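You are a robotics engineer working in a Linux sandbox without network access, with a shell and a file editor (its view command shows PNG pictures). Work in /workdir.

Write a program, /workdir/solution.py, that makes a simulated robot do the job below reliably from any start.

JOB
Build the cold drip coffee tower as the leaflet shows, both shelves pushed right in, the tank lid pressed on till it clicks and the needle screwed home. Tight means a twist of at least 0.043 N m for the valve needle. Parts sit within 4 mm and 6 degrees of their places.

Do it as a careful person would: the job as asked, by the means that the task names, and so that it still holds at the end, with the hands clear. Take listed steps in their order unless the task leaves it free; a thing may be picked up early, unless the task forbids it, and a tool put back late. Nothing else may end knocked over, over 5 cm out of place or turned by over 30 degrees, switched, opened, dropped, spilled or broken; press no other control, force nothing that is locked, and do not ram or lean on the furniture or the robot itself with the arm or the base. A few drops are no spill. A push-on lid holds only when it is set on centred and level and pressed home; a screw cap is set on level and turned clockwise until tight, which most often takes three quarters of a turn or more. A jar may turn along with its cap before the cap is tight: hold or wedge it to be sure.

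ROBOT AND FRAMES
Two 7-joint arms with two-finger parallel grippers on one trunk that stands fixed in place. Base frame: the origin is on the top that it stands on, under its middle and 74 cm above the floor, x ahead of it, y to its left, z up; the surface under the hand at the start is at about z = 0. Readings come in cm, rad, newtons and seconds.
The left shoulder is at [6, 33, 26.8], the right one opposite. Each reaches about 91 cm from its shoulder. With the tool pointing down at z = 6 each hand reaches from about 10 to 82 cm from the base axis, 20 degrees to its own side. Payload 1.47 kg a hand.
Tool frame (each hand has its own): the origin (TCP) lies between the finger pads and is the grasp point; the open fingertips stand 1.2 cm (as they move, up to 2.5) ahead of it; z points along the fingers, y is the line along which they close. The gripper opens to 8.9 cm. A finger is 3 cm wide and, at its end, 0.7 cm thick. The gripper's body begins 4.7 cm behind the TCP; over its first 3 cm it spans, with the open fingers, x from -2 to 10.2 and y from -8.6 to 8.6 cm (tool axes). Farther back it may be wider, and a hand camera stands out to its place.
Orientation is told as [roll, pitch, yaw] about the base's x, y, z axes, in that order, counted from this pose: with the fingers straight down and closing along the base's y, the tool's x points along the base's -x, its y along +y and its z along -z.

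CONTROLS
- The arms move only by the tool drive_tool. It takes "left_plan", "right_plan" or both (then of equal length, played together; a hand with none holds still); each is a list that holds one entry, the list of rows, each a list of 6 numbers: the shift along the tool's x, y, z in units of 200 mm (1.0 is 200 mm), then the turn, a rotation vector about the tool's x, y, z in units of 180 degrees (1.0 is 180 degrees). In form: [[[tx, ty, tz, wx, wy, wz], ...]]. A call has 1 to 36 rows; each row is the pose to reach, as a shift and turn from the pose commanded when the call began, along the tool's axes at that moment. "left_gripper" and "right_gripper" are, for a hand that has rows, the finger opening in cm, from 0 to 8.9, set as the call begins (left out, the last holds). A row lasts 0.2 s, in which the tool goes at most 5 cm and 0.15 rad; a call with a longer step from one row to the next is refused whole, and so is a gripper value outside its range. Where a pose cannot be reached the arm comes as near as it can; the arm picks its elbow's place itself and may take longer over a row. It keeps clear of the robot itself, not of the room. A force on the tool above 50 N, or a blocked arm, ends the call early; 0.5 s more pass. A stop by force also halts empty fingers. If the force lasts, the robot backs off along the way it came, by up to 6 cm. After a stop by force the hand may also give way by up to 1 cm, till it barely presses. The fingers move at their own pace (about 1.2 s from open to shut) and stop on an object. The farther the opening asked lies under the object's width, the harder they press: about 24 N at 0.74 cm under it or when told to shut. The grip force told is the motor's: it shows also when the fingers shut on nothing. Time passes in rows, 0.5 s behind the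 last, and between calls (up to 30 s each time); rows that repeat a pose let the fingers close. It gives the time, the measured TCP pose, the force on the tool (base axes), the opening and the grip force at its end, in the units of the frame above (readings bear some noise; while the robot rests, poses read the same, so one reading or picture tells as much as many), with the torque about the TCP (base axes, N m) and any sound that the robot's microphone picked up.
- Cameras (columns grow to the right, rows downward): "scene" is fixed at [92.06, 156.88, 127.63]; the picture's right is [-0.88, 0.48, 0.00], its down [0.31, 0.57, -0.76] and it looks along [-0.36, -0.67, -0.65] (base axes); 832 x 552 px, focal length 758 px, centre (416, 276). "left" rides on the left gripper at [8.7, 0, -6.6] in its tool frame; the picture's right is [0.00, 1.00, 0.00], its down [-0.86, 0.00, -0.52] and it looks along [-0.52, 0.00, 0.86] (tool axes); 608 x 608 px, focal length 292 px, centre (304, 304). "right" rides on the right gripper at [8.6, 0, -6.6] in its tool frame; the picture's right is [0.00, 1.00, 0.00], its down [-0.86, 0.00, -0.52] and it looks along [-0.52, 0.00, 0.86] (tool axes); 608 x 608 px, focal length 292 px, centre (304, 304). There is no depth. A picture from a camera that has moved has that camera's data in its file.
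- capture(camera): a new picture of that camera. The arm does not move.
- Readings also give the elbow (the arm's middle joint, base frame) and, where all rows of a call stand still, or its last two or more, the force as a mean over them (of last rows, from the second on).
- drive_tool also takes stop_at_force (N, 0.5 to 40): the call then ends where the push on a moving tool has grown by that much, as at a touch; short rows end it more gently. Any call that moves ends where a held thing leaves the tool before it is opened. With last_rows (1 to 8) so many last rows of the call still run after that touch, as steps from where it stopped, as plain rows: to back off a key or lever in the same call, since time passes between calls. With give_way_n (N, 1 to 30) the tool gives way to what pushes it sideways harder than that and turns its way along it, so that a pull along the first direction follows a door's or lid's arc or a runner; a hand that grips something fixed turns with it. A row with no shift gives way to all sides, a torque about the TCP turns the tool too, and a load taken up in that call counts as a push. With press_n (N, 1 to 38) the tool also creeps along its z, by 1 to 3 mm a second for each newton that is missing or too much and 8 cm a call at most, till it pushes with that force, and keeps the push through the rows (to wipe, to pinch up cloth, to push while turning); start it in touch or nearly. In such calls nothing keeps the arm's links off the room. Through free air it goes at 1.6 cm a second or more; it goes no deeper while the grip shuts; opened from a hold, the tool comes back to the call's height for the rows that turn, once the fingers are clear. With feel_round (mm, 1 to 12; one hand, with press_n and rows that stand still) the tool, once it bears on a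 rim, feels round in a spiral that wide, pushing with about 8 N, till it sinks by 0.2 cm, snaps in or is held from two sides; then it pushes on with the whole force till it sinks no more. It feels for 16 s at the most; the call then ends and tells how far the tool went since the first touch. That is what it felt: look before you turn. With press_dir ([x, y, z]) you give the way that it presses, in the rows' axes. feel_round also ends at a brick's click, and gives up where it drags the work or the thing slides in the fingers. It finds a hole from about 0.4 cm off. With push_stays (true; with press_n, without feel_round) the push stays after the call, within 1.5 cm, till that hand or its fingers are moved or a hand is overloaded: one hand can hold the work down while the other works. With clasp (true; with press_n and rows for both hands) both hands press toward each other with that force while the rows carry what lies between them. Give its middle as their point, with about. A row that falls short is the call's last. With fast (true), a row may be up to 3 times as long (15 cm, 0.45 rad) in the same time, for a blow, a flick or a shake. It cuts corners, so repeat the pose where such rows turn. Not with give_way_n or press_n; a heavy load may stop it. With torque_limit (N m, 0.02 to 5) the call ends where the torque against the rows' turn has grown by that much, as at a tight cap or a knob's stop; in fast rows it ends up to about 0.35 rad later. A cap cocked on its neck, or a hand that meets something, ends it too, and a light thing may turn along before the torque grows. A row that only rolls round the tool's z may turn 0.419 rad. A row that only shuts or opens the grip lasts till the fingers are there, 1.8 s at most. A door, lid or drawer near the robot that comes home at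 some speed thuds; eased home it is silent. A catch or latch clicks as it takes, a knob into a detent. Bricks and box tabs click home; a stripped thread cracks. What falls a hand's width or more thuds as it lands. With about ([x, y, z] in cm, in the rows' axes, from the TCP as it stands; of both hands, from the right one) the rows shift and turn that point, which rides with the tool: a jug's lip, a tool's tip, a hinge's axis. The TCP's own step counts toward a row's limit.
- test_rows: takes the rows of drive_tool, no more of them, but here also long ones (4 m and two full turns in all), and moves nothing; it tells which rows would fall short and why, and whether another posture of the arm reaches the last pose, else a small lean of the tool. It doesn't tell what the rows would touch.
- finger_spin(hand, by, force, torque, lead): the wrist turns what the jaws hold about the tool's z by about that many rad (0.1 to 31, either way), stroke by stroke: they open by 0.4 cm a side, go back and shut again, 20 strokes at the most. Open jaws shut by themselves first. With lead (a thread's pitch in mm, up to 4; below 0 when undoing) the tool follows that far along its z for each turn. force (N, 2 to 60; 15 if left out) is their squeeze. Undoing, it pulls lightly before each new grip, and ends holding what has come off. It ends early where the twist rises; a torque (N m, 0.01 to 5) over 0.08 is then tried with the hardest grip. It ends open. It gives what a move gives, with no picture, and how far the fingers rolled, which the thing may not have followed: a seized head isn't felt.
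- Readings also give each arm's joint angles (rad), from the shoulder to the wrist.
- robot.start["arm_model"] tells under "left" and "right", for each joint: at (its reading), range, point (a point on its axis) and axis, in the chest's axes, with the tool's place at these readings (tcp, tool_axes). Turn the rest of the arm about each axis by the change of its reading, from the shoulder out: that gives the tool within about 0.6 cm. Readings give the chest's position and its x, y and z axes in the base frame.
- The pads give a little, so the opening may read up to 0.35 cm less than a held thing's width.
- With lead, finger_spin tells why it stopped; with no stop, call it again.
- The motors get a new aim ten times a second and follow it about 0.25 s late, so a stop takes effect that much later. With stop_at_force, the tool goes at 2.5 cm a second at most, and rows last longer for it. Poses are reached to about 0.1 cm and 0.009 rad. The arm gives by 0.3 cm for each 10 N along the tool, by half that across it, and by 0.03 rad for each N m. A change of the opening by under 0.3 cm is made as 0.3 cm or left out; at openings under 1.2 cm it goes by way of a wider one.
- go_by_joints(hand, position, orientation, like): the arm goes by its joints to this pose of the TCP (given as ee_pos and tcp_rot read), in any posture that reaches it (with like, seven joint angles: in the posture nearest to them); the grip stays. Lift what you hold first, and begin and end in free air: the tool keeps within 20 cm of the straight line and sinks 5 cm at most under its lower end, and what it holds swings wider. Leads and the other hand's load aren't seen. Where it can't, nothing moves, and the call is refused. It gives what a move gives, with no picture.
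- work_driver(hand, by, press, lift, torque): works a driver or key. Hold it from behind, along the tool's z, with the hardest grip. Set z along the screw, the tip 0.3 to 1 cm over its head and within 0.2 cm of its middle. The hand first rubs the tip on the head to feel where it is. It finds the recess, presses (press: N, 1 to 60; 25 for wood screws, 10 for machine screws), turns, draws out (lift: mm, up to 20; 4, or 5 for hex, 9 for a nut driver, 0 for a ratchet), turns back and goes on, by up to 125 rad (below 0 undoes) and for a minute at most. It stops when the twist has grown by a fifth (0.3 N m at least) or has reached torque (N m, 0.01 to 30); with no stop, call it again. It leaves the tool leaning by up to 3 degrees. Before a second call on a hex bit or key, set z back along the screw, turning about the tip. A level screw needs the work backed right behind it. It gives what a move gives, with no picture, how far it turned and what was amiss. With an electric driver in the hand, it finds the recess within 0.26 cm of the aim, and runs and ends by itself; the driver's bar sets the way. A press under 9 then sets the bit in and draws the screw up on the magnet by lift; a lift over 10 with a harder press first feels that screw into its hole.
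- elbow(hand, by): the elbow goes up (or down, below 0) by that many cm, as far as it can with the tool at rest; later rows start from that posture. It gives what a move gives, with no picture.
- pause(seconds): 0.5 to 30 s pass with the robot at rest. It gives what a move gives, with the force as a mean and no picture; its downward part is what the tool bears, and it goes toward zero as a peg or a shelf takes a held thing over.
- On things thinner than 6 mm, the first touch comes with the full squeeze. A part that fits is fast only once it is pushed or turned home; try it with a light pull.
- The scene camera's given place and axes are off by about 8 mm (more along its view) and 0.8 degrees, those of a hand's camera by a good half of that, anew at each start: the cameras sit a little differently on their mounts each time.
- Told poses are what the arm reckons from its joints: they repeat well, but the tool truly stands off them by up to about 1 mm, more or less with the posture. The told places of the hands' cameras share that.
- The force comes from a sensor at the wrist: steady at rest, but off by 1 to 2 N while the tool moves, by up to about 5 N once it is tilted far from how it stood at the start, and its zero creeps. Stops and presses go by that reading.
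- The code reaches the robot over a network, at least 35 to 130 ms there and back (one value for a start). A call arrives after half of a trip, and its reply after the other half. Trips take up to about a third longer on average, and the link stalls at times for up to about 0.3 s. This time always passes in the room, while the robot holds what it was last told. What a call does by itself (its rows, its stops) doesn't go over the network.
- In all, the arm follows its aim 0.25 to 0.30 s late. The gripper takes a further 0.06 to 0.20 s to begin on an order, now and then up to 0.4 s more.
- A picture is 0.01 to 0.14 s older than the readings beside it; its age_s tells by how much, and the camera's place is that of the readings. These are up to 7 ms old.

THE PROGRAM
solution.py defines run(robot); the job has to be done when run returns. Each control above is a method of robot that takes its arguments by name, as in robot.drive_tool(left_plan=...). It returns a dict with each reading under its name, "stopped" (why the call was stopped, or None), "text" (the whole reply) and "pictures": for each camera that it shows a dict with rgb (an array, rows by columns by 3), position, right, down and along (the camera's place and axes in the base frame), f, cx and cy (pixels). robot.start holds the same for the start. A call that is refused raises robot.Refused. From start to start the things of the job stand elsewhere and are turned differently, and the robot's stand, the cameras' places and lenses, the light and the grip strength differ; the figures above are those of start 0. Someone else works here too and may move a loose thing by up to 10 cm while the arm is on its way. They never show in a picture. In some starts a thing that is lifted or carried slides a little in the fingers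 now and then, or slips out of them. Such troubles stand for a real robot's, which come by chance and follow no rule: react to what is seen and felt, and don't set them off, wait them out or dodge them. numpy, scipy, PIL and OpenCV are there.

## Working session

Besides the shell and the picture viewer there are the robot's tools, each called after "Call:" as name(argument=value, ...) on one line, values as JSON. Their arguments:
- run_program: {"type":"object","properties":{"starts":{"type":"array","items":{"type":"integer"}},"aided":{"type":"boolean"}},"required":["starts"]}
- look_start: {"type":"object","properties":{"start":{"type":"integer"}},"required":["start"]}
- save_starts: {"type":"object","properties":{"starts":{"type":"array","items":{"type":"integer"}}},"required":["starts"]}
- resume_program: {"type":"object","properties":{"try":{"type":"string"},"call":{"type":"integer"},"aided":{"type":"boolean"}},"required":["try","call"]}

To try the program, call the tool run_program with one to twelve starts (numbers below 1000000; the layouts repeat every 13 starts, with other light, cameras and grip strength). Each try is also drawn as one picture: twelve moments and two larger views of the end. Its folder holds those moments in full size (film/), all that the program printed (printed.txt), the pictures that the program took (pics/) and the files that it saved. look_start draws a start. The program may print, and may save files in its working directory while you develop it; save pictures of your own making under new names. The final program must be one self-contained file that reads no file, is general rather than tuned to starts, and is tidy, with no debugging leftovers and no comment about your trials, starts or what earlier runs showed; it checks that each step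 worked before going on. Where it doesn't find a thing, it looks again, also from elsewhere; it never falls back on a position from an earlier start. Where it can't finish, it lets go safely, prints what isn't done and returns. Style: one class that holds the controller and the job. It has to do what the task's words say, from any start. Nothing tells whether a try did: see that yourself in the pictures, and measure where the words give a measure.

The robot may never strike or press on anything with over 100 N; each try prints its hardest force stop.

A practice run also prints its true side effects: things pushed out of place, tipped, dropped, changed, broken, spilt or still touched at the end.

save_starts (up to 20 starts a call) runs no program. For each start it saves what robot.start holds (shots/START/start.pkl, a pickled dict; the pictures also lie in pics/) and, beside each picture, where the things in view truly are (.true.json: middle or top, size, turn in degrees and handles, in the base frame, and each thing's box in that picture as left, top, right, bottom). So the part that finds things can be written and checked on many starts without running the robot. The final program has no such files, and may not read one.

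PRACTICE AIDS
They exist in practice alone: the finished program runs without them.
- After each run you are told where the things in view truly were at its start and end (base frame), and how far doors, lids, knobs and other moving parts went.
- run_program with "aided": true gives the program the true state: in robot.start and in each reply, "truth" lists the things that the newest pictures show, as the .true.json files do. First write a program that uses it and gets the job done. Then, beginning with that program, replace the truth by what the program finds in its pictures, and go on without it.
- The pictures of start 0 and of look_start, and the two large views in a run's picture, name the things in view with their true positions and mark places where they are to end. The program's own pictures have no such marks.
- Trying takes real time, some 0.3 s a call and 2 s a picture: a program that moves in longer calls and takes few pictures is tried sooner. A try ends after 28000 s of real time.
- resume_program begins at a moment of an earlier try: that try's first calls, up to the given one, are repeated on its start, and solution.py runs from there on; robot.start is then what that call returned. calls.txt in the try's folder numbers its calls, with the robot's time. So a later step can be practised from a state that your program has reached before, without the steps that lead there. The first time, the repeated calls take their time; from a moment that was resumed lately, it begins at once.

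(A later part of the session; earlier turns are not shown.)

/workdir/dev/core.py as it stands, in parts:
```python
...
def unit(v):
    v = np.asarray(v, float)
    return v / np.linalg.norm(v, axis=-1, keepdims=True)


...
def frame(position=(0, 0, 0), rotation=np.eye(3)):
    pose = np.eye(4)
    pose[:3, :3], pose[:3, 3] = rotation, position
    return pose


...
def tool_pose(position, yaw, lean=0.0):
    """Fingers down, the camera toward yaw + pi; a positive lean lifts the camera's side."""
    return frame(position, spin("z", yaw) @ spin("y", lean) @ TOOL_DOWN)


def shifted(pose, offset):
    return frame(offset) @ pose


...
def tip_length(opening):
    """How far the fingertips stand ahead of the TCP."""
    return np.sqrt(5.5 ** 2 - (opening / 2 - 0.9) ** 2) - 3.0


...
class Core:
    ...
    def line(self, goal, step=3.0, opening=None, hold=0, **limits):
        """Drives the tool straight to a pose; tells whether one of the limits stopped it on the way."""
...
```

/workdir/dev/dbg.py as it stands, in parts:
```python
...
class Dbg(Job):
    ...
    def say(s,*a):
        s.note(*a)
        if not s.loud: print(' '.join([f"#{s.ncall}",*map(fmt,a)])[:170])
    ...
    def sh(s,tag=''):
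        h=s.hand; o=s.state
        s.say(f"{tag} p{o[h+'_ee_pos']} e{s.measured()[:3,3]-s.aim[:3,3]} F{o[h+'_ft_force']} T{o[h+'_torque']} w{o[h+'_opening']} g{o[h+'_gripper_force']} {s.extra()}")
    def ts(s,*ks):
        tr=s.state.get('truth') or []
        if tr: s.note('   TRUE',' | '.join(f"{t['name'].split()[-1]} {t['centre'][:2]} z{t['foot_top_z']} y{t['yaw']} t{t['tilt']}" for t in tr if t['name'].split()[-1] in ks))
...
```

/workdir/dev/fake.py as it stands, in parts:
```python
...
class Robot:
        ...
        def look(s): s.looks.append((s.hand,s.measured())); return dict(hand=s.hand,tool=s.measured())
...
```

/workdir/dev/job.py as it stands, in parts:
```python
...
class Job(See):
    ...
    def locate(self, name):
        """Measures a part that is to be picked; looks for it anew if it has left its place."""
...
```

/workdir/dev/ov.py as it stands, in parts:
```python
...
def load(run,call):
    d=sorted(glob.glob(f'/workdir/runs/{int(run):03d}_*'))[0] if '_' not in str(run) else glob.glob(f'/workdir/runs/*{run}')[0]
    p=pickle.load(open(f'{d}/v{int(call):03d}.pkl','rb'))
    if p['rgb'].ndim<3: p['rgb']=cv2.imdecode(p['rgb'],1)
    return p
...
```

```bash
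cd /workdir; sed -n 1,300p dev/job.py
```

```text
from see import *

TURNS = np.arange(12) * np.pi / 6
# Width between the pads, and the height of the fingertips over the part's foot.
GRIPS = {"carafe": (5.76, 4.4), "ring": (5.76, 0.88), "collar": (5.18, 1.2), "glass": (4.96, 4.5),
         "basket": (5.34, 2.2), "plate": (1.3, 1.05), "nozzle": (5.18, 1.25), "tank": (5.76, 4.2),
         "lid": (5.78, 0.78), "upright": (1.2, 20.7), "shelf": (2.78, 0.28), "needle": (2.36, 0)}
COLLAR_SQUEEZE = 3.6
UPRIGHTS = {"first upright": 5.2, "second upright": -5.2}
SHELVES = {"lower shelf": 10.67, "upper shelf": 22.2}
# What each round part sits on, and how deep it goes in there.
SEATS = {"carafe": ("base", 1.78), "ring": ("carafe", 0.8), "collar": ("lower shelf", 0.8), "glass": ("collar", 1.6),
         "basket": ("glass", 3.0), "plate": ("basket", 0.6), "nozzle": ("upper shelf", 1.15), "tank": ("nozzle", 1.1),
         "lid": ("tank", 0.7), "needle": ("lid", 5.3)}
ORDER = ["carafe", "ring", *UPRIGHTS, "lower shelf", "collar", "glass", "basket", "plate", "upper shelf", "nozzle",
         "tank", "lid", "needle"]
LOOSE = [*SHELVES, *SEATS]
TIGHT_TWIST = 0.06


def aimed(point, yaw, lean, seen):
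    """The tool pose whose camera has a point at the place `seen` in its own frame."""
    pose = tool_pose((0, 0, 0), yaw, lean)
    return shifted(pose, np.asarray(point) - apply(pose @ CAMERA, seen))


def height_of(name):
    return max(slab[3] for slab in SHAPES[kind_of(name)][1])


def grasps_of(kind):
    """Tool poses in a part's own frame, each with its cost."""
    width, tips = GRIPS[kind]
    back = frame((0, 0, -tip_length(COLLAR_SQUEEZE if kind == "collar" else width)))
    if kind == "upright":
        return [(tool_pose(UP * tips, yaw) @ back, 0) for yaw in (np.pi / 2, -np.pi / 2)]
    if kind == "shelf":
        return [(tool_pose((0, y, tips + up), side * np.pi / 2, -side * lean) @ back, cost - side) for side in (1, -1)
                for lean, y, up, cost in ((0.1, -5.2, 0, 1), (0.3, -5.2, 0.27, 8), (-0.4, -4.7, 0.42, 16), (-0.75, -4.7, 0.85, 20))]
    if kind == "needle":
        return [(tool_pose(UP * 7.75, np.pi, -angle) @ back @ frame((0.5, 0, deep)), cost)
                for angle, deep, cost in ((0.55, 0.48, 1), (0.8, 0.6, 0), (1.05, 0.76, 1), (1.3, 0.95, 2), (1.55, 0.8, 4))]
    offset = frame((1.05 * (kind == "collar"), 0, 0))
    return [(tool_pose(UP * tips, yaw, lean) @ back @ offset, 25 * lean) for lean in (0, 0.2, 0.4) for yaw in TURNS]


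def balls_round(name):
    """Spheres that cover a thing, in its own frame."""
    balls = []
    for x, y, low, high, half_x, half_y, _ in SHAPES[kind_of(name)][1]:
        radius = min(half_x, half_y, max((high - low) / 2, 1.0))
        along = [np.linspace(-half + radius, half - radius, int(np.ceil(half / radius))) if half > radius else [0]
                 for half in (half_x, half_y, (high - low) / 2)]
        balls += [(x + i, y + j, (low + high) / 2 + k, 1.1 * radius) for i in along[0] for j in along[1] for k in along[2]]
    return np.array(balls)


class Job(See):
    def __init__(self, robot):
        super().__init__(robot)
        self.built = ["base"]
        self.ways_out = []
        self.table = None
        self.mark_room()

    def note(self, *a):
        pass

    # ---- finding things ----

    def reach_to(self, points, hand=None):
        """How far points lie from the axis of an arm."""
        return np.linalg.norm(np.asarray(points)[..., :2] - self.chains[hand or self.hand]["points"][0, :2], axis=-1)

    def view_point(self, point, distance, lowest, yaws=TURNS, costs=np.zeros(12)):
        """Looks at a point from about that distance, with the TCP no lower than `lowest`."""
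        options = [(aimed(point, yaw, lean, distance * unit((0, -0.25, 1))), cost + 2 * abs(lean - 0.3))
                   for yaw, cost in zip(yaws, costs) for lean in (0, 0.2, 0.4, 0.6, 0.8)]
        poses = np.array([shifted(pose, UP * max(0, lowest - pose[2, 3])) for pose, _ in options])
        costs = np.array([cost for _, cost in options]) + 0.5 * np.maximum(0, 20 - self.reach_to(poses[:, :3, 3]))
        try:
            self.go(poses[:, None], FULL_OPEN, costs=costs, least=2.5)
        except RuntimeError:
            return []
        return [self.look()]

    def find(self, name, views, near=None, least=0.3):
        pose, merit = self.search(views, name, near)
        self.note("search", name, merit, pose)
        if merit > least:
            self.things[name] = pose
            self.astray.pop(name, None)
        return merit > least

    def hunt(self, name, last):
        """Looks for a thing round the place where it last was, then all round the table."""
        self.things.pop(name, None)
        self.astray[name] = last
        middle, views = self.things["base"][:3, 3] if "base" in self.things else last, []
        spots = [(last, 30, TURNS[:6]), (last, 40, TURNS[6:])]
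        spots += [(middle + radius * heading(angle), 50, TURNS) for radius in (22, 48) for angle in TURNS[1::2]]
        for spot, distance, yaws in spots:
            view = self.view_point(spot, distance, 0.7 * distance, yaws)
            views += view
            if view and self.find(name, view, least=0.45):
                return
        if not self.find(name, views):
            raise RuntimeError(f"the {name} is nowhere to be seen")

    def calibrate(self, views):
        """Measures the base together with the camera's place on the hand."""
        for reach in (1.5, 0.5):
            self.things["base"], self.mounts[self.hand], found = self.fit(
                views, "base", self.things["base"], ON_TABLE, reach, mount_slack=np.repeat([0.5, 0.01], 3))
        self.note("calibrated", found, self.things["base"], self.mounts[self.hand][:3, 3])
        return found > 0.6

    def swap_hands(self):
        self.hand = HANDS[self.hand == "left"]

    def park(self):
        """Takes the arm up and out of the other arm's way."""
        shoulder = self.chains[self.hand]["points"][0]
        options = [(tool_pose(shoulder * [1, 1, 0] + 41 * UP + radius * heading(bearing), bearing + turn),
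                    0.2 * (35 - radius) + 4 * abs(bearing - 0.8 * np.sign(shoulder[1])))
                   for bearing in np.arange(-0.8, 0.9, 0.2) for radius in (27, 35) for turn in (2, 3, 4)]
        self.go([[pose] for pose, _ in options], FULL_OPEN, costs=np.array([cost for _, cost in options]), least=4)

    def survey(self):
        """Finds all things; the arm nearer to the base is to build."""
        views = []
        for self.hand in HANDS:
            self.line(shifted(self.aim, UP * (42 - self.aim[2, 3])))
        for self.hand, side in zip(HANDS, (1, -1)):
            self.go([[aimed((36, side * 30, 0), side * np.pi / 2, 0.54, (0, 0, 54))]], FULL_OPEN)
            views.append(self.look())
        for name in ("rack", "leaflet", "base"):
            self.find(name, views)
        if "base" not in self.things:
            self.hunt("base", np.array([40.0, 0, 0]))
        self.mark_room()
        base = self.things["base"][:3, 3]
        self.hand = HANDS[int(base[1] > 0)]
        self.park()
        self.swap_hands()
        views = [view for view in views if view["hand"] == self.hand]
        for angle in TURNS[::2]:
            views += self.view_point(base + 30 * heading(angle), 50, 36)
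        self.calibrate(views)
        if self.find("leaflet", views, least=0.1):
            self.find("leaflet", views + self.view_point(self.things["leaflet"][:3, 3], 50, 36), least=0.1)
        for name in [name for name in ["rack", *LOOSE] if not self.find(name, views)]:
            self.hunt(name, base)
        self.mark_room()
        feet = [pose[:3, 3] for pose in self.things.values()] + [chain["points"][0] for chain in self.chains.values()]
        self.table = ConvexHull(np.array(feet)[:, :2]).equations
        self.things["block"] = self.things.pop("rack")
        for name, x in zip(UPRIGHTS, RACK_SLOTS):
            self.things[name] = self.things["block"] @ frame((x, 0, 0.6))
        return views

    def measure_base(self, views=()):
        """Measures the base from close by on all sides, and settles which side is its front."""
        for _ in range(3):
            close, aside = [], np.array([0, -0.3, 0.3, -0.6, 0.6])
            for yaw in TURNS[::3]:
                close += self.view_point(self.things["base"][:3, 3] + 2.6 * UP, 22, 11, yaw + aside, 3 * np.abs(aside))
            if self.find("base", close, self.things["base"][:3, 3]) and self.calibrate([*views, *close]):
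                return self.choose_front()
            views = ()
            self.hunt("base", self.things["base"][:3, 3])
        raise RuntimeError("the base could not be measured")

    def refit(self, view, name, slack, reach=0.3):
        """Measures a thing anew near its known place; tells whether it is there."""
        before = self.things[name]
        pose, _, found = self.fit([view], name, before, slack, reach)
        self.note("refit", name, found, pose[:3, 3] - before[:3, 3], pose)
        if found > 0.5:
            self.things[name] = pose
        return found > 0.5

    # ---- handling ----

    def settle(self, goal):
        """Drives to a pose; gives the correction for what the arm still stood off it."""
        self.line(goal, hold=2)
        error = goal @ np.linalg.inv(self.measured())
        self.line(error @ goal, hold=2)
        return error

    def back_out(self):
        while self.ways_out:
            self.line(self.ways_out.pop(), step=2)

    def let_go(self, opening):
        self.things[self.held] = self.measured() @ self.hold
        self.held, self.load = None, np.zeros((0, 4))
        self.grip(opening)

    def locate(self, name):
        """Measures a part that is to be picked; looks for it anew if it has left its place."""
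        view, last = self.look(), self.things[name][:3, 3]
        turned, raised = name not in SEATS or name == "needle", last[2] > 0.7
        if self.refit(view, name, [1, 1, 0.5 * raised, 0, 0, 0.1 * turned], 0.5):
            return True
        self.back_out()
        if name in UPRIGHTS:
            block = self.things["block"]
            self.hunt("block", block[:3, 3])
            for upright in set(UPRIGHTS) - set(self.built):
                self.things[upright] = self.things["block"] @ np.linalg.inv(block) @ self.things[upright]
        elif not self.find(name, [view], last, 0.45):
            self.hunt(name, last * [1, 1, 0])
        return False

    def pick(self, name):
        kind = kind_of(name)
        grasps, costs = zip(*grasps_of(kind))
        width, lift = GRIPS[kind][0], 6 if name in UPRIGHTS else 9
        opening, squeeze = min(width + 2.2, FULL_OPEN), COLLAR_SQUEEZE if name == "collar" else 0
        for _ in range(5):
            if name in self.astray:
                self.hunt(name, self.astray[name])
            self.grip(opening)
            routes = [[shifted(self.things[name] @ grasp, UP * z) for z in (lift, lift / 2, 0)] for grasp in grasps]
            grasp = grasps[self.go(routes, opening, [name], np.array(costs))]
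            if not self.locate(name):
                continue
            self.ways_out = [shifted(self.things[name] @ grasp, UP * lift)]
            self.line(shifted(self.things[name] @ grasp, UP * 4))
            blocked = self.line(self.things[name] @ grasp, step=0.5, hold=2, stop_at_force=6)
            if name not in UPRIGHTS and not self.locate(name):
                continue
            miss = (np.linalg.inv(self.things[name] @ grasp) @ self.measured())[:3, 3]
            if np.abs(miss[:2]).max() > 0.15 and not blocked:
                self.line(self.things[name] @ grasp, step=0.5, hold=2)
            if abs(miss[2]) < 0.25 and abs(self.grip(squeeze) - (squeeze or width)) < 0.45:
                self.note("grip", name, self.reading("opening"), self.reading("gripper_force"), miss)
                self.take_hold(name, grasp)
                self.line(shifted(self.aim, UP * 2.5), step=0.4)
                return self.back_out()
            self.note("missed", name, miss, self.reading("opening"))
            self.grip(opening)
            self.back_out()
        raise RuntimeError("it could not be gripped")

    def take_hold(self, name, grasp):
        hold, balls = np.linalg.inv(self.measured()) @ self.things.pop(name), balls_round(name)
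        self.held, self.hold = name, shifted(hold, (0, -(hold @ grasp)[1, 3], 0))
        self.load = np.c_[apply(self.hold, balls[:, :3]), balls[:, 3]]

    def check_hold(self, view):
        """Measures how the held thing sits in the fingers, where it may have slid."""
        tool, opening = view["tool"], float(self.reading("opening"))
        if opening < (COLLAR_SQUEEZE if self.held == "collar" else GRIPS[kind_of(self.held)][0]) - 0.7:
            self.lose()
        squash = np.diag([1, opening / GRIPS["collar"][0] if self.held == "collar" else 1, 1, 1])
        firm = [0.3, 0.05, 0.005, 0.01, 0.1 if self.held in UPRIGHTS else 0.002, 0.01]
        fits = [self.fit([view], self.held, tool @ squash @ self.hold, slack, reach, tool)
                for slack, reach in ((firm, 0.3), ([0.5, 0.05, 0.5, 0.01, 0.1, 0.01], 0.7))]
        for pose, _, found in fits:
            change = np.linalg.inv(tool) @ pose @ np.linalg.inv(squash @ self.hold)
            self.note("hold", self.held, found, change[:3, 3], np.degrees(Rotation.from_matrix(change[:3, :3]).as_rotvec()))
        pose, _, found = fits[int(fits[1][2] > fits[0][2] + 0.1)]
        if found < 0.4:
            raise RuntimeError("it does not sit in the fingers as it should")
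        self.hold = np.linalg.inv(tool) @ pose @ np.linalg.inv(squash @ self.hold) @ self.hold

    def lower(self, place, depth, stride=0.11):
        """Lowers the held thing into a place, feeling round for the way in."""
        goal = place @ np.linalg.inv(self.hold)
        self.line(shifted(goal, UP * (self.aim[2, 3] - goal[2, 3])))
        self.ways_out.append(self.aim)
        self.line(shifted(goal, UP * (depth + 2)))
        if self.line(shifted(goal, UP * (depth + 0.35)), step=0.4, stop_at_force=4):
            raise RuntimeError("something is in its way")
        goal = self.settle(shifted(goal, UP * (depth + 0.35))) @ goal
        for x, y in ((0, 0), (1, 0), (-1, 0), (0, 1), (0, -1), (2, 0), (-2, 0)):
            aside = stride * apply(standing((0, 0, 0), yaw_of(goal)), (x, y, 0))
            self.line(shifted(goal, aside + UP * (depth + 0.35)), step=0.5)
            self.line(shifted(goal, aside - 0.4 * UP), step=0.1, stop_at_force=3)
            high = (self.measured() @ self.hold)[2, 3] - place[2, 3]
            self.note("lowered", (x, y), high, self.reading("ft_force"))
            if high < min(0.35, depth / 2):
                return
            self.line(shifted(goal, aside + UP * (depth + 0.35)), step=0.5)
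        raise RuntimeError("it does not go in")

    def table_spots(self, middle, spacing):
        """Points of a grid round `middle` that are surely on the table."""
        spots = middle * [1, 1, 0] + spacing * np.array([(i, j, 0) for i in range(-12, 13) for j in range(-12, 13)])
        return spots[(spots[:, :2] @ self.table[:, :2].T + self.table[:, 2]).max(axis=1) < 1]

    def set_down(self, builder, site=None):
        """Puts the held part on a free spot that the building arm reaches well, away from the tower's site."""
        site = self.things["base"][:3, 3] if site is None else site
        name, spots = self.held, self.table_spots(site, 3.5)
        if name in UPRIGHTS:
            return self.plant(name, "block", RACK_SLOTS[list(UPRIGHTS).index(name)], 0.6)
```

```bash
cd /workdir; sed -n 300,570p dev/job.py; cat dev/ov.py; ls runs | tail -5
```

```text
            return self.plant(name, "block", RACK_SLOTS[list(UPRIGHTS).index(name)], 0.6)
        faults = [np.abs(self.reach_to(spots, builder) - 42) - 10, self.reach_to(spots) - 62,
                  32 - self.reach_to(spots, HANDS[builder == "left"]), 24 - np.linalg.norm(spots, axis=1),
                  22 - np.linalg.norm(spots - site, axis=1), 2 * (9 - distance_to(self.obstacles(), spots + UP))]
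        costs = 0.1 * (np.maximum(faults, 0) ** 2).sum(axis=0)
        best = np.argsort(costs)[:12]
        places = [standing(spots[i], yaw) @ AT_REST.get(name, np.eye(4)) for i in best for yaw in TURNS[::2]]
        routes = [[shifted(place @ np.linalg.inv(self.hold), UP * z) for z in (9, 4, 0)] for place in places]
        index = self.go(routes, FULL_OPEN, costs=np.repeat(costs[best], 6), least=1.5)
        self.ways_out = [self.aim]
        self.line(routes[index][1])
        self.line(shifted(routes[index][2], -0.4 * UP), step=0.25, stop_at_force=3)
        self.let_go(GRIPS[kind_of(name)][0] + 2)
        self.things[name] = places[index]
        self.back_out()

    def fetch(self, name):
        """The other arm brings over a part that the building arm cannot take."""
        builder = self.hand
        self.park()
        self.swap_hands()
        try:
            self.pick(name)
            self.set_down(builder)
        finally:
            self.back_out()
            self.park()
            self.hand = builder

    # ---- the base ----

    def make_room(self):
        """Slides the base outward if it stands too near the arm to build on; tells whether it did."""
        base = self.things["base"]
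        if self.reach_to(base[:3, 3]) > 27:
            return False
        balls, options = balls_round("base"), []
        for spot in self.table_spots(base[:3, 3], 1.5):
            swept = apply(base, balls[:, :3]) + np.linspace(0.3, 1, 6)[:, None, None] * (spot - base[:3, 3])
            blocking, cost = [], 0.2 * np.linalg.norm(spot - base[:3, 3]) + 0.5 * max(0, 33 - self.reach_to(spot))
            for name, pose in self.things.items():
                shape = self.solids_of(name, pose)
                near = distance_to(shape, spot + 2 * UP) < (0 if name in ORDER[:2] else 11)
                if name != "base" and (near or distance_to(shape, swept).min() < 2.8):
                    blocking.append(name)
            if self.reach_to(spot) > 27.5 and set(blocking) <= set(LOOSE):
                options.append((cost + 3 * len(blocking), blocking, spot))
        if not options:
            return False
        _, blocking, spot = min(options, key=lambda option: option[0])
        self.note("site", spot, blocking)
        for name in blocking:
            self.pick(name)
            self.set_down(self.hand, spot)
        self.drag_base(spot)
        return True

    def drag_base(self, spot):
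        """Pulls the base to a spot by its hollow, with the edge of the shut fingers."""
        self.grip(0)
        for _ in range(3):
            start = self.things["base"][:3, 3]
            toward = unit(spot - start)
            yaw, back = np.arctan2(toward[1], toward[0]), frame((0, 0, -tip_length(0)))
            points = (start + 9 * UP, start, (start + spot) / 2, spot + 1.3 * toward, spot + 9 * UP)
            routes = [[tool_pose(point + UP * (1.2 + 1.4 * lean), yaw + turn, lean) @ back for point in points]
                      for turn, lean in ((0, 0), (np.pi, 0), (0, 0.3), (0, 0.55))]
            above, inside, _, end, _ = routes[self.go(routes, 0, ["base"], np.array([0, 0, 1, 2]))]
            if not self.locate("base"):
                continue
            self.ways_out = [above]
            self.line(shifted(inside, 2.5 * UP))
            if not self.line(inside, step=0.4, stop_at_force=5):
                self.line(end, step=0.5, stop_at_force=25)
                self.line(shifted(self.aim, -1.3 * toward), step=0.5)
                self.things["base"] = shifted(self.things["base"], self.aim[:3, 3] - inside[:3, 3])
                return self.line(shifted(self.aim, 9 * UP))
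            self.back_out()
        raise RuntimeError("the base could not be moved")

    def shelf_route(self, base, name, hold):
        goal = base @ frame(UP * SHELVES[name]) @ np.linalg.inv(hold)
        return [shifted(goal, -out * base[:3, 1]) for out in (9, 4.5, 0)]

    def choose_front(self):
        """The base is the same from both sides: the front is where the shelves go in with most room."""
        sides = [self.things["base"] @ standing((0, 0, 0), yaw) for yaw in (0, np.pi)]
        hold = np.linalg.inv(grasps_of("shelf")[0][0])
        for base in sorted(sides, key=lambda side: abs(self.reach_to(apply(side, (0, -10, 0))) - 45)):
            try:
                for name in SHELVES:
                    self.choose([self.shelf_route(base, name, hold)], GRIPS["shelf"][0], UPRIGHTS)
            except RuntimeError:
                continue
            self.things["base"] = base
            return
        raise RuntimeError("the shelves cannot be pushed in from either side")

    # ---- building ----

    def line_up(self, places, depth, top, back, near):
        """Goes to where the held thing and its support are seen together; gives the best of some places."""
        routes = []
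        for place in places:
            goal = place @ np.linalg.inv(self.hold)
            above = shifted(goal, UP * (top + 3 - place[2, 3]))
            routes.append([shifted(above, -back * heading(yaw_of(goal))), above, shifted(goal, UP * depth), goal])
        place = places[self.go(routes, float(self.reading("opening")), near, least=-0.5)]
        self.ways_out = [self.aim]
        view = self.look()
        self.check_hold(view)
        return place, view

    def check_support(self, view, name, slack):
        if not self.refit(view, name, slack):
            if self.built == ["base"]:
                self.measure_base()
            raise RuntimeError(f"the {name} is not where it was")

    def seat_of(self, name):
        support, depth = SEATS[name]
        return self.things[support][:3, 3] + UP * (height_of(support) - depth)

    def stack(self, name):
        """Sets a round part into the one below it."""
        support, depth = SEATS[name]
        between = name in ("collar", "glass", "basket", "plate", "nozzle")
        yaws = yaw_of(self.things["base"]) - yaw_of(np.linalg.inv(self.hold)) + TURNS[::6 if between else 1]
        top = max(self.things[part][2, 3] + height_of(part) for part in self.built)
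        near = [part for part in self.built if part not in UPRIGHTS or name == "collar"]
        place, view = self.line_up([standing(self.seat_of(name), yaw) for yaw in yaws], depth, top,
                                   0 if name == "needle" else 6, near)
        self.check_support(view, support, [0.15, 0.15, 0, 0, 0, 0])
        place[:3, 3] = self.seat_of(name)
        self.lower(place, depth, 0.3 if name == "needle" else 0.11)
        self.let_go(GRIPS[name][0] + 1.0)
        self.things[name] = shifted(place, -1.1 * UP * (name == "needle"))
        self.back_out()
        self.check_seat(self.look(), name, [0.3, 0.3, 0.3, 0, 0, 0])

    def check_seat(self, view, name, slack):
        place = self.things[name]
        if not self.refit(view, name, slack):
            self.astray[name] = self.things.pop(name)[:3, 3] * [1, 1, 0]
            raise RuntimeError("it is not to be seen in its place")
        if np.abs(self.things[name] - place)[:3, 3].max() > 0.35:
            raise RuntimeError("it does not sit right")

    def plant(self, name, support="base", x=None, foot=0.9):
        """Stands an upright in a slot of the base, or back in the parts block."""
        slot = frame((UPRIGHTS[name] if x is None else x, 0, foot))
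        _, view = self.line_up([self.things[support] @ slot], 1.7, height_of(support), 0, [support, "carafe", "ring"])
        self.check_support(view, support, [0.05, 0.05, 0, 0, 0, 0.002])
        self.lower(self.things[support] @ slot, 1.7)
        self.let_go(3.0)
        self.things[name], self.ways_out = self.things[support] @ slot, []
        self.line(shifted(self.aim, UP * 7))
        self.check_seat(self.look(), name, [0.2, 0.2, 0.3, 0, 0, 0.02])

    def slide(self, name):
        """Pushes a shelf into the slots of the uprights, a little higher or lower where it sticks."""
        base = self.things["base"]
        inward = base[:3, 1]
        route = self.shelf_route(base, name, self.hold)
        if route[0][:3, 2] @ inward < 0:
            raise RuntimeError("it needs another grip")
        self.go([route], GRIPS["shelf"][0], self.built)
        self.check_hold(self.look())
        out, _, goal = self.shelf_route(base, name, self.hold)
        self.line(shifted(goal, -6.8 * inward))
        self.ways_out = [out]
        if self.line(shifted(goal, -4.3 * inward), step=0.3, stop_at_force=4):
            raise RuntimeError("it does not go between the uprights")
        error = self.settle(shifted(goal, -4.3 * inward))
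        for rise in (0, 0.08, -0.08, 0.16, -0.16):
            goal = error @ self.shelf_route(base, name, self.hold)[-1]
            self.line(shifted(self.aim, UP * (goal[2, 3] + rise - self.aim[2, 3])))
            self.line(shifted(goal, rise * UP + 0.25 * inward), step=0.12, stop_at_force=4)
            self.check_hold(self.look())
            self.note("slid", rise, (np.linalg.inv(base) @ self.measured() @ self.hold)[:3, 3], self.reading("ft_force") @ base[:3, :3])
            if (np.linalg.inv(base) @ self.measured() @ self.hold)[1, 3] > -0.1:
                break
            self.line(shifted(self.aim, -0.8 * inward), step=0.2)
        else:
            raise RuntimeError("it sticks in the slots")
        self.let_go(4.5)
        self.things[name], self.ways_out = base @ frame(UP * (SHELVES[name] - 0.03)), []
        self.line(shifted(self.aim, 1.5 * UP - 5 * inward))
        self.check_seat(self.look(), name, [0.1, 0.3, 0.05, 0, 0, 0.02])

    def press_lid(self):
        """Presses the lid on with the shut fingers, harder each time, till it snaps."""
        self.grip(0)
        touches = [tool_pose(self.things["lid"][:3, 3] + UP * (1.6 + tip_length(0)), yaw) for yaw in TURNS]
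        touch = touches[self.go([[shifted(pose, 3 * UP), pose] for pose in touches], 0, ["lid"])]
        self.ways_out = [self.aim]
        self.line(shifted(touch, 0.7 * UP))
        self.line(shifted(touch, -0.6 * UP), step=0.1, stop_at_force=3)
        heard = any(self.call("drive_tool", **{f"{self.hand}_plan": [[[0] * 6] * 4]}, press_n=force).get("heard")
                    for force in (10, 16, 22, 30, 38))
        self.aims[self.hand] = self.measured()
        self.back_out()
        if not heard:
            raise RuntimeError("it did not click")
        self.things["lid"] = standing(self.seat_of("lid"))

    def screw_needle(self):
        """Screws the needle home in short strokes, pressing so that the tank holds against the twist."""
        self.grip(4.0)
        level = self.things["lid"][2, 3] + 1.6 + 0.9 + tip_length(GRIPS["needle"][0])
        axis = self.things["needle"][:3, 3] * [1, 1, 0] + UP * level
        routes = [[tool_pose(axis + 3 * UP, yaw)] + [tool_pose(axis, yaw + turn) for turn in (0, 0.7, 0, -0.7)] for yaw in TURNS]
        yaw = TURNS[self.go(routes, 4.0, ["needle", "lid"])]
        self.ways_out = [self.aim]
        self.check_support(self.look(), "needle", [0.1, 0.1, 0.3, 0, 0, 0])
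        axis[:2] = self.things["needle"][:2, 3]
        if self.line(tool_pose(axis, yaw), step=0.3, stop_at_force=4):
            raise RuntimeError("the fingers do not go round its head")
        press, tight = 0.35, 0
        for _ in range(45):
            self.line(tool_pose(axis, yaw + 0.7))
            self.grip(0)
            self.line(tool_pose(axis - press * UP, yaw - 0.7), hold=3)
            loaded, pushing = self.reading("torque")[2], self.reading("ft_force")
            self.line(tool_pose(axis, yaw - 0.7), opening=3.6, hold=3)
            twist = loaded - self.reading("torque")[2]
            self.note("stroke", press, pushing, twist)
            tight = tight + 1 if twist > TIGHT_TWIST else 0
            if tight == 2:
                break
            if twist > 0.025 and not tight:
                press = min(press + 0.15, 0.8)
        self.back_out()
        self.things["needle"][2, 3] = self.things["lid"][2, 3] + 1.6 - 7.0
        self.check_seat(self.look(), "needle", [0.1, 0.1, 0.3, 0, 0, 0])
        if tight < 2:
            raise RuntimeError("it did not come tight")

    def assemble(self, name):
        """Takes a part to its place; after a mishap it looks again, takes a new grip or seeks the part."""
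        for attempt in range(6):
            try:
                if not self.held:
                    self.pick(name)
                (self.stack if name in SEATS else self.plant if name in UPRIGHTS else self.slide)(name)
                self.built.append(name)
                return
            except RuntimeError as trouble:
                print(f"{name}: {trouble}")
            try:
                self.back_out()
                if self.held and attempt % 2:
                    self.set_down(self.hand)
                elif not self.held and attempt == 1 and name in self.things:
                    self.fetch(name)
            except RuntimeError as trouble:
                print(f"{name}: {trouble}")
        raise RuntimeError(f"the {name} is not in its place")

    def build(self):
        views = self.survey()
        self.measure_base([] if self.make_room() else views)
        for name in ORDER:
            self.assemble(name)
            if name == "lid":
                self.press_lid()
        self.screw_needle()
        self.park()
"""ov.py run call[:name,name[:zoom]] ... -> /tmp/a.png ; overlays of the program's own belief"""
import sys,glob; sys.path.insert(0,'/workdir/dev')
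from offline import *
from job import *
def load(run,call):
    d=sorted(glob.glob(f'/workdir/runs/{int(run):03d}_*'))[0] if '_' not in str(run) else glob.glob(f'/workdir/runs/*{run}')[0]
    p=pickle.load(open(f'{d}/v{int(call):03d}.pkl','rb'))
    if p['rgb'].ndim<3: p['rgb']=cv2.imdecode(p['rgb'],1)
    return p
class R:
    class Refused(Exception): pass
    def __init__(r): r.start=pickle.load(open('/workdir/shots/0/start.pkl','rb'))
    def capture(r,camera):
        p=r.p; T=p['tool']
        return {'pictures':{camera:p},camera+'_ee_pos':T[:3,3],camera+'_tcp_rot':Rotation.from_matrix(T[:3,:3]@TOOL_DOWN).as_euler('xyz'),camera+'_opening':p['opening'],camera+'_joint angles':p['q']}
def setup(p,s=None):
    s=s or Job(R()); s.robot.p=p; s.hand=p['hand']; s.things=dict(p['things']); s.held=p['held']; s.hold=p['hold']; s.mounts[s.hand]=p['mount']
    return s,s.look()
def crop(s,v,p,items,size=500,pad=14,dots=True):
    pts=[s.project(v,apply(T,s.visible_edges(v,n,T)[:,:3])) for n,T in items]
    allp=np.vstack(pts+[np.zeros((0,2))])
    if len(allp): c=(allp.min(0)+allp.max(0))/2; h=np.ptp(allp,axis=0).max()/2+pad
    else: c=np.array([304,304]); h=304
    z=size/2/h; M=np.array([[z,0,size/2-z*c[0]],[0,z,size/2-z*c[1]]])
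    im=cv2.warpAffine(np.ascontiguousarray(p['rgb']),M,(size,size),flags=cv2.INTER_CUBIC)
    if dots:
        for q,col in zip(pts,[(255,0,0),(0,255,0),(255,0,255),(0,255,255)]*4):
            for x,y in q@M[:,:2].T+M[:,2]: cv2.circle(im,(int(round(x*16)),int(round(y*16))),14,col,-1,cv2.LINE_AA,4)
    return im
def sheet(ims,cols=3,fn='/tmp/a.png'):
    cols=min(cols,len(ims)); ims=ims+[np.zeros_like(ims[0])]*(-len(ims)%cols)
    cv2.imwrite(fn,np.vstack([np.hstack(ims[i:i+cols]) for i in range(0,len(ims),cols)])[...,::-1])
if __name__=='__main__':
    ims=[]
    for a in sys.argv[2:]:
        c,*r=a.split(':'); p=load(sys.argv[1],c); s,v=setup(p); names=r[0].replace('_',' ').split(',') if r else []
        ims.append(crop(s,v,p,[(n,v['tool']@s.hold if n==s.held else s.things[n]) for n in names],dots=len(r)<2))
    sheet(ims)
033_start10
034_start10
035_start1
036_start0
036_start5
```

```bash
cd /workdir; ls runs/036_start0; cat runs/036_start0/log.txt | cut -c1-220 | tail -70; sed -n 1,200p runs/036_start0/calls.txt | cut -c1-200 | sed -n 38,75p
```

```text
calls.txt
film
film.png
log.txt
pics
printed.txt
solution.py
st_carafe.pkl
v004.pkl
v007.pkl
v011.pkl
v014.pkl
v016.pkl
v020.pkl
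v023.pkl
v025.pkl
v029.pkl
v033.pkl
v036.pkl
v039.pkl
v042.pkl
v045.pkl
v048.pkl
v051.pkl
v054.pkl
v057.pkl
v060.pkl
v063.pkl
v076.pkl
v083.pkl
v085.pkl
v088.pkl
v090.pkl
v095.pkl
v098.pkl
v101.pkl
v104.pkl
v107.pkl
v122.pkl
v125.pkl
v139.pkl
v142.pkl
#7 search rack 0.63 [29.02 6.81 0.00 y92.0 t0.0]
#7 search leaflet 0.33 [9.14 63.39 13.25 y-115.6 t54.0]
#7 search base 0.99 [19.90 25.77 0.00 y88.7 t0.0]
#25 calibrated 0.99 [19.94 25.77 0.00 y88.1 t0.0] [ 8.75  0.14 -5.98]
#25 search leaflet 0.43 [3.10 64.02 13.25 y97.4 t54.0]
#29 search leaflet 0.40 [2.97 65.01 13.25 y97.3 t54.0]
#29 search rack 0.64 [28.79 6.98 0.00 y91.1 t0.0]
#29 search lower shelf 0.92 [49.29 18.65 0.00 y-153.1 t0.0]
#29 search upper shelf 0.91 [39.21 -16.51 0.00 y134.0 t0.0]
#29 search carafe 0.87 [35.05 24.36 0.00 y0.0 t0.0]
#29 search ring 0.90 [33.85 42.28 0.00 y0.0 t0.0]
#29 search collar 0.95 [56.59 40.69 0.00 y0.0 t0.0]
#29 search glass 0.61 [26.66 70.41 0.00 y0.0 t0.0]
#29 search basket 0.74 [30.39 55.70 0.00 y0.0 t0.0]
#29 search plate 0.91 [43.38 39.74 0.00 y0.0 t0.0]
#29 search nozzle 0.86 [45.93 47.45 0.00 y0.0 t0.0]
#29 search tank 0.53 [46.31 72.75 0.00 y0.0 t0.0]
#29 search lid 0.93 [49.62 60.00 0.00 y0.0 t0.0]
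#29 search needle 0.71 [8.09 13.15 0.21 y148.8 t81.9]
#29 site [34.94 27.27  0.  ] ['carafe']
#33 refit carafe 0.65 [ 0.07 -0.16  0.  ] [35.12 24.20 0.00 y0.0 t0.0]
#36 refit carafe 0.37 [-0.04 -0.09  0.  ] [35.08 24.11 0.00 y0.0 t0.0]
#37 search carafe 0.30 [35.07 24.07 0.00 y0.0 t0.0]
#39 search carafe 0.77 [35.12 24.31 0.00 y0.0 t0.0]
#42 refit carafe 0.60 [ 0.01 -0.1   0.  ] [35.13 24.21 0.00 y0.0 t0.0]
#45 refit carafe 0.37 [-0.04 -0.08  0.  ] [35.09 24.13 0.00 y0.0 t0.0]
#46 search carafe 0.28 [35.06 24.08 0.00 y0.0 t0.0]
#48 search carafe 0.70 [35.12 24.25 0.00 y0.0 t0.0]
#51 refit carafe 0.63 [ 0.   -0.03  0.  ] [35.12 24.22 0.00 y0.0 t0.0]
#54 refit carafe 0.39 [-0.06 -0.1   0.  ] [35.06 24.11 0.00 y0.0 t0.0]
#55 search carafe 0.28 [35.06 24.12 0.00 y0.0 t0.0]
#57 search carafe 0.70 [35.10 24.28 0.00 y0.0 t0.0]
#60 refit carafe 0.93 [-0.08 -0.08  0.  ] [35.03 24.20 0.00 y0.0 t0.0]
#63 refit carafe 0.59 [ 0.03 -0.02  0.  ] [35.06 24.18 0.00 y0.0 t0.0]
#64 grip carafe 5.7 23.9 [0.03 0.02 0.05]
#76 refit base 0.83 [-0.07 -0.1   0.  ] [19.87 25.68 0.00 y88.2 t0.0]
#90 search base 0.59 [20.41 25.90 0.00 y-92.0 t0.0]
#90 calibrated 0.96 [20.50 25.85 0.00 y-92.3 t0.0] [ 8.61  0.26 -6.14]
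#90 SAVED carafe 167.20
#95 refit carafe 0.94 [0.04 0.11 0.  ] [45.48 2.88 0.00 y0.0 t0.0]
#98 refit carafe 0.08 [-0.12 -0.14  0.  ] [45.36 2.74 0.00 y0.0 t0.0]
#99 search carafe 0.38 [51.28 -2.42 0.00 y0.0 t0.0]
#101 search carafe 0.65 [51.34 -2.32 0.00 y0.0 t0.0]
#104 refit carafe 0.94 [0.01 0.01 0.  ] [51.35 -2.31 0.00 y0.0 t0.0]
#107 refit carafe 0.79 [-0.02 -0.    0.  ] [51.33 -2.31 0.00 y0.0 t0.0]
#108 grip carafe 5.81 24.0 [-0.04 -0.01 -0.01]
#113 CALL go_by_joints the robot refused a move: it found no way there; nothing moved
#113 carafe: the robot refused a move: it found no way there; nothing moved
#114 CALL go_by_joints the robot refused a move: it found no way there; nothing moved
#114 carafe: the robot refused a move: it found no way there; nothing moved
#122 refit carafe 0.97 [-0.    0.04  0.  ] [45.00 1.39 0.00 y60.0 t0.0]
#125 refit carafe 0.84 [-0.03 -0.01  0.  ] [44.97 1.38 0.00 y60.0 t0.0]
#126 grip carafe 5.81 24.5 [ 0.02  0.02 -0.06]
#130 CALL go_by_joints the robot refused a move: it found no way there; nothing moved
#130 carafe: the robot refused a move: it found no way there; nothing moved
#131 CALL go_by_joints the robot refused a move: it found no way there; nothing moved
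#131 carafe: the robot refused a move: it found no way there; nothing moved
#139 refit carafe 0.98 [0.06 0.05 0.  ] [45.06 1.39 0.00 y60.0 t0.0]
#142 refit carafe 0.83 [-0.01 -0.01  0.  ] [45.05 1.38 0.00 y60.0 t0.0]
#143 grip carafe 5.81 23.1 [ 0.01  0.03 -0.03]
#147 CALL go_by_joints the robot refused a move: it found no way there; nothing moved
#147 carafe: the robot refused a move: it found no way there; nothing moved
#150 CALL go_by_joints the robot refused a move: it found no way there; nothing moved
#150 carafe: the robot refused a move: it found no way there; nothing moved
#151 CALL go_by_joints the robot refused a move: it found no way there; nothing moved
#151 carafe: the robot refused a move: it found no way there; nothing moved
#151 GAVE UP the carafe is not in its place ['build', 'assemble', 'assemble']
38 87.4 s go_by_joints
39 87.4 s capture
40 88.7 s drive_tool
41 90.2 s go_by_joints
42 90.2 s capture
43 91.5 s drive_tool
44 94.1 s drive_tool
45 94.2 s capture
46 96.1 s drive_tool
47 97.7 s go_by_joints
48 97.8 s capture
49 98.9 s drive_tool
50 100.4 s go_by_joints
51 100.5 s capture
52 101.7 s drive_tool
53 104.3 s drive_tool
54 104.4 s capture
55 106.2 s drive_tool
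56 107.8 s go_by_joints
57 107.8 s capture
58 109.1 s drive_tool
59 110.6 s go_by_joints
60 110.7 s capture
61 111.9 s drive_tool
62 114.5 s drive_tool
63 114.5 s capture
64 116.8 s drive_tool
65 118.7 s drive_tool
66 120.3 s drive_tool
67 122.2 s go_by_joints
68 124.4 s go_by_joints
69 126.2 s drive_tool
70 130.4 s drive_tool
71 131.8 s drive_tool
72 133.4 s drive_tool
73 135.3 s drive_tool
74 137.5 s go_by_joints
75 139.7 s go_by_joints
```

```bash
cd /workdir; sed -n 72,95p runs/036_start0/calls.txt; cat > /tmp/q.py <<'E'
import sys; sys.path.insert(0,'/workdir/dev')
from ov import *
np.set_printoptions(precision=2,suppress=True,linewidth=200)
for c in (76,83,85):
    p=load('036_start0',c); print(c,p['tool'],p['q'],p['things']['base'][:3,3],[ (t['name'],t['centre'],t['yaw']) for t in p['truth'] if 'base' in t['name']])
E
python3 /tmp/q.py; ls runs/036_start0/film
```

```text
72 133.4 s drive_tool
73 135.3 s drive_tool
74 137.5 s go_by_joints
75 139.7 s go_by_joints
76 139.7 s capture
77 141.3 s drive_tool
78 143.3 s drive_tool
79 145.0 s drive_tool
80 146.2 s drive_tool
81 147.4 s drive_tool
82 148.7 s go_by_joints
83 148.8 s capture
84 150.8 s go_by_joints
85 150.8 s capture
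86 161.2 s go_by_joints
87 164.9 s go_by_joints
88 165.0 s capture
89 167.2 s go_by_joints
90 167.2 s capture
91 173.6 s drive_tool
92 177.3 s go_by_joints
93 179.0 s go_by_joints
94 180.2 s go_by_joints
95 180.3 s capture
76 [[-0.95 -0.1  -0.29 20.62]
 [-0.1   0.99 -0.03 25.79]
 [ 0.29 -0.   -0.96 12.95]
 [ 0.    0.    0.    1.  ]] [ 1.03 -1.05 -0.77  2.93 -0.45  1.38 -2.23] [19.94 25.77  0.  ] [('slate base', [20.0, 25.8, 1.3], -92.0)]
83 [[-0.98 -0.   -0.2  24.89]
 [-0.    1.   -0.   25.67]
 [ 0.2   0.   -0.98 16.4 ]
 [ 0.    0.    0.    1.  ]] [ 0.81 -0.84 -0.47  2.82 -0.26  1.3  -2.54] [19.88 25.68  0.  ] [('slate base', [20.5, 25.8, 1.3], -92.0)]
85 [[-0.46 -0.83 -0.32 25.55]
 [-0.68  0.56 -0.47 33.95]
 [ 0.57 -0.   -0.82 13.33]
 [ 0.    0.    0.    1.  ]] [ 0.09 -0.45 -0.5   2.74  0.15  1.29 -2.56] [19.88 25.68  0.  ] [('slate base', [20.5, 25.8, 1.3], -92.0)]
00_0s.png
01_22s.png
02_41s.png
03_59s.png
04_87s.png
05_106s.png
06_119s.png
07_141s.png
08_174s.png
09_209s.png
10_247s.png
11_277s.png
```

View /workdir/runs/036_start0/film.png

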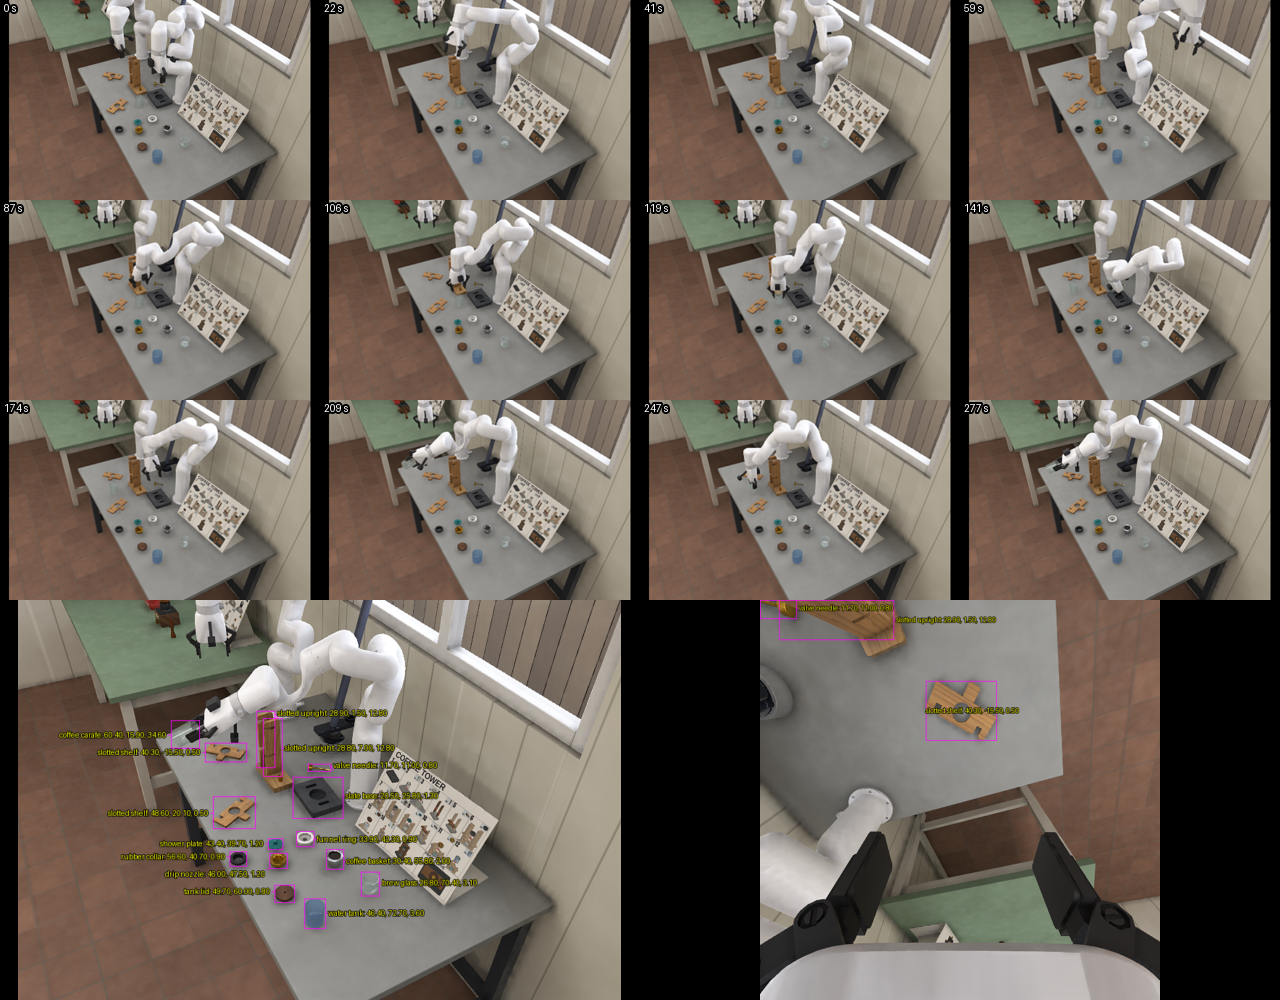

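```bash
cd /workdir; cat > solution.py <<'E'
import sys
sys.path.insert(0,'/workdir/dev')
from dbg import *
def run(robot):
    s=Dbg(robot); s.loud=True
    p=pickle.load(open('/workdir/runs/036_start0/v076.pkl','rb'))
    s.hand='left'; s.mounts['left']=p['mount']; s.things=dict(p['things'])
    s.locate('base')
    spot=np.array([34.94,27.27,0]); start=s.things['base'][:3,3]; toward=unit(spot-start)
    yaw=np.arctan2(toward[1],toward[0]); back=frame((0,0,-tip_length(0))); lean=0.3
    P=lambda pt: tool_pose(pt+UP*(1.2+1.4*lean),yaw,lean)@back
    s.sh('above'); s.say(s.aim,P(start))
    s.line(shifted(P(start),2.5*UP)); s.sh('2.5')
    s.line(P(start),step=0.4,stop_at_force=5); s.sh('in')
    for d in (0.5,1,1.5,2,2.5,3,3.5,4,5,6):
        r=s.line(P(start+d*toward),step=0.25,stop_at_force=20); s.sh(f'd{d}')
        if r: break
    s.look(); s.ts('base')
E
```

```text
(no output)
```

Call:
resume_program(try="036_start0", call=76, aided=true)

```text
start 0: the program ran to its end; ended at 154 s after 13 calls; force stops 0; side effects: none; picture: runs/037_start0/film.png
truly, at the start (base frame, cm): slate base middle [20.0, 25.8, 1.3], turned -92.0 degrees; slotted upright middle [28.9, 1.5, 12.8], turned 91.0 degrees; slotted shelf middle [48.6, 20.1, 0.5], turned -153.0 degrees; slotted upright middle [28.8, 7.0, 12.8], turned 91.0 degrees; slotted shelf middle [40.3, -15.5, 0.5], turned 134.0 degrees; coffee carafe middle [35.1, 24.4, 3.6], turned 93.0 degrees; funnel ring middle [33.9, 42.3, 0.9], turned -41.0 degrees; rubber collar middle [56.6, 40.7, 0.9], turned 6.0 degrees; brew glass middle [26.8, 70.4, 3.1], turned -81.0 degrees; coffee basket middle [30.4, 55.8, 2.0], turned 59.0 degrees; shower plate middle [43.4, 39.7, 1.2], turned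 -79.0 degrees; drip nozzle middle [46.0, 47.5, 1.2], turned 154.0 degrees; water tank middle [46.4, 72.7, 3.6], turned 1.0 degrees; tank lid middle [49.7, 60.0, 0.8], turned -100.0 degrees; valve needle middle [11.7, 11.0, 0.8], turned -144.0 degrees; parts block middle [28.8, 7.0, 2.3], turned 91.0 degrees
truly, at the end (base frame, cm): slate base middle [22.4, 26.0, 1.3], turned -92.0 degrees; slotted upright middle [28.9, 1.5, 12.8], turned 91.0 degrees; slotted shelf middle [48.6, 20.1, 0.5], turned -153.0 degrees; slotted upright middle [28.8, 7.0, 12.8], turned 91.0 degrees; slotted shelf middle [40.3, -15.5, 0.5], turned 134.0 degrees; coffee carafe middle [45.5, 2.9, 3.6], turned 94.0 degrees; funnel ring middle [33.9, 42.3, 0.9], turned -41.0 degrees; rubber collar middle [56.6, 40.7, 0.9], turned 6.0 degrees; brew glass middle [26.8, 70.4, 3.1], turned -81.0 degrees; coffee basket middle [30.4, 55.8, 2.0], turned 59.0 degrees; shower plate middle [43.4, 39.7, 1.2], turned -79.0 degrees; drip nozzle middle [46.0, 47.5, 1.2], turned 154.0 degrees; water tank middle [46.4, 72.7, 3.6], turned 1.0 degrees; tank lid middle [49.7, 60.0, 0.8], turned -100.0 degrees; valve needle middle [11.7, 11.0, 0.8], turned -144.0 degrees; parts block middle [28.8, 7.0, 2.3], turned 91.0 degrees
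#1 refit base 0.87 [-0.05 -0.09  0.  ] [19.89 25.69 0.00 y88.2 t0.0]
#1 above p[20.65, 25.8, 12.97] e[0. 0. 0.] F[0.6, 0.3, -0.3] T[-0.05, 0.09, 0.03] w0.0 g19.6 taken
#1 [20.65 25.80 12.97 y-174.1 t17.1] [20.61 25.76 3.94 y-174.0 t17.2]
#2 2.5 p[20.58, 25.85, 6.46] e[-0.03  0.09  0.02] F[0.2, -0.3, 0.1] T[0.04, 0.03, 0.01] w0.0 g19.6 
#3 in p[20.57, 25.87, 3.95] e[-0.04  0.11  0.01] F[0.3, 0.5, 0.0] T[-0.08, 0.04, 0.05] w0.0 g19.7 
#4 d0.5 p[21.07, 25.86, 3.96] e[-0.03  0.05  0.02] F[0.2, 0.5, -0.2] T[-0.08, 0.04, 0.04] w0.0 g19.1 
#5 d1 p[21.55, 25.94, 3.93] e[-0.05  0.07 -0.01] F[0.4, 0.4, 0.1] T[-0.07, 0.05, 0.03] w0.0 g20.1 
#6 d1.5 p[21.76, 25.93, 3.91] e[-0.34  0.01 -0.03] F[-7.1, -0.9, 4.6] T[-0.05, 0.06, -0.03] w0.0 g19.1 
#7 d2 p[22.02, 25.97, 3.98] e[-0.58 -0.    0.04] F[-12.7, -1.7, 9.5] T[-0.07, 0.1, -0.02] w0.0 g18.2 
#8 d2.5 p[22.47, 26.01, 4.04] e[-0.62 -0.01  0.1 ] F[-13.4, -0.5, 11.7] T[-0.08, 0.08, 0.01] w0.0 g18.1 
#9 d3 p[22.89, 26.06, 4.06] e[-0.7  -0.02  0.12] F[-15.1, -2.1, 11.7] T[-0.04, 0.12, 0.02] w0.0 g18.8 
#10 d3.5 p[23.39, 26.09, 4.03] e[-0.7  -0.04  0.09] F[-15.9, -0.7, 13.2] T[-0.1, 0.08, -0.07] w0.0 g19.3 
#11 d4 p[23.89, 26.16, 4.1] e[-0.69 -0.02  0.16] F[-17.4, -1.2, 15.6] T[-0.16, 0.12, -0.01] w0.0 g17.9 
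#12 d5 p[24.11, 26.16, 3.99] e[-0.    0.03  0.05] F[0.5, 0.2, -0.2] T[-0.04, 0.08, 0.03] w0.0 g19.4 stopped in row 3 (left hand): FORCE's line, as far along as the tool got
#13    TRUE base [22.4, 26.0] z[0.0, 2.6] y-92.0 t0
```

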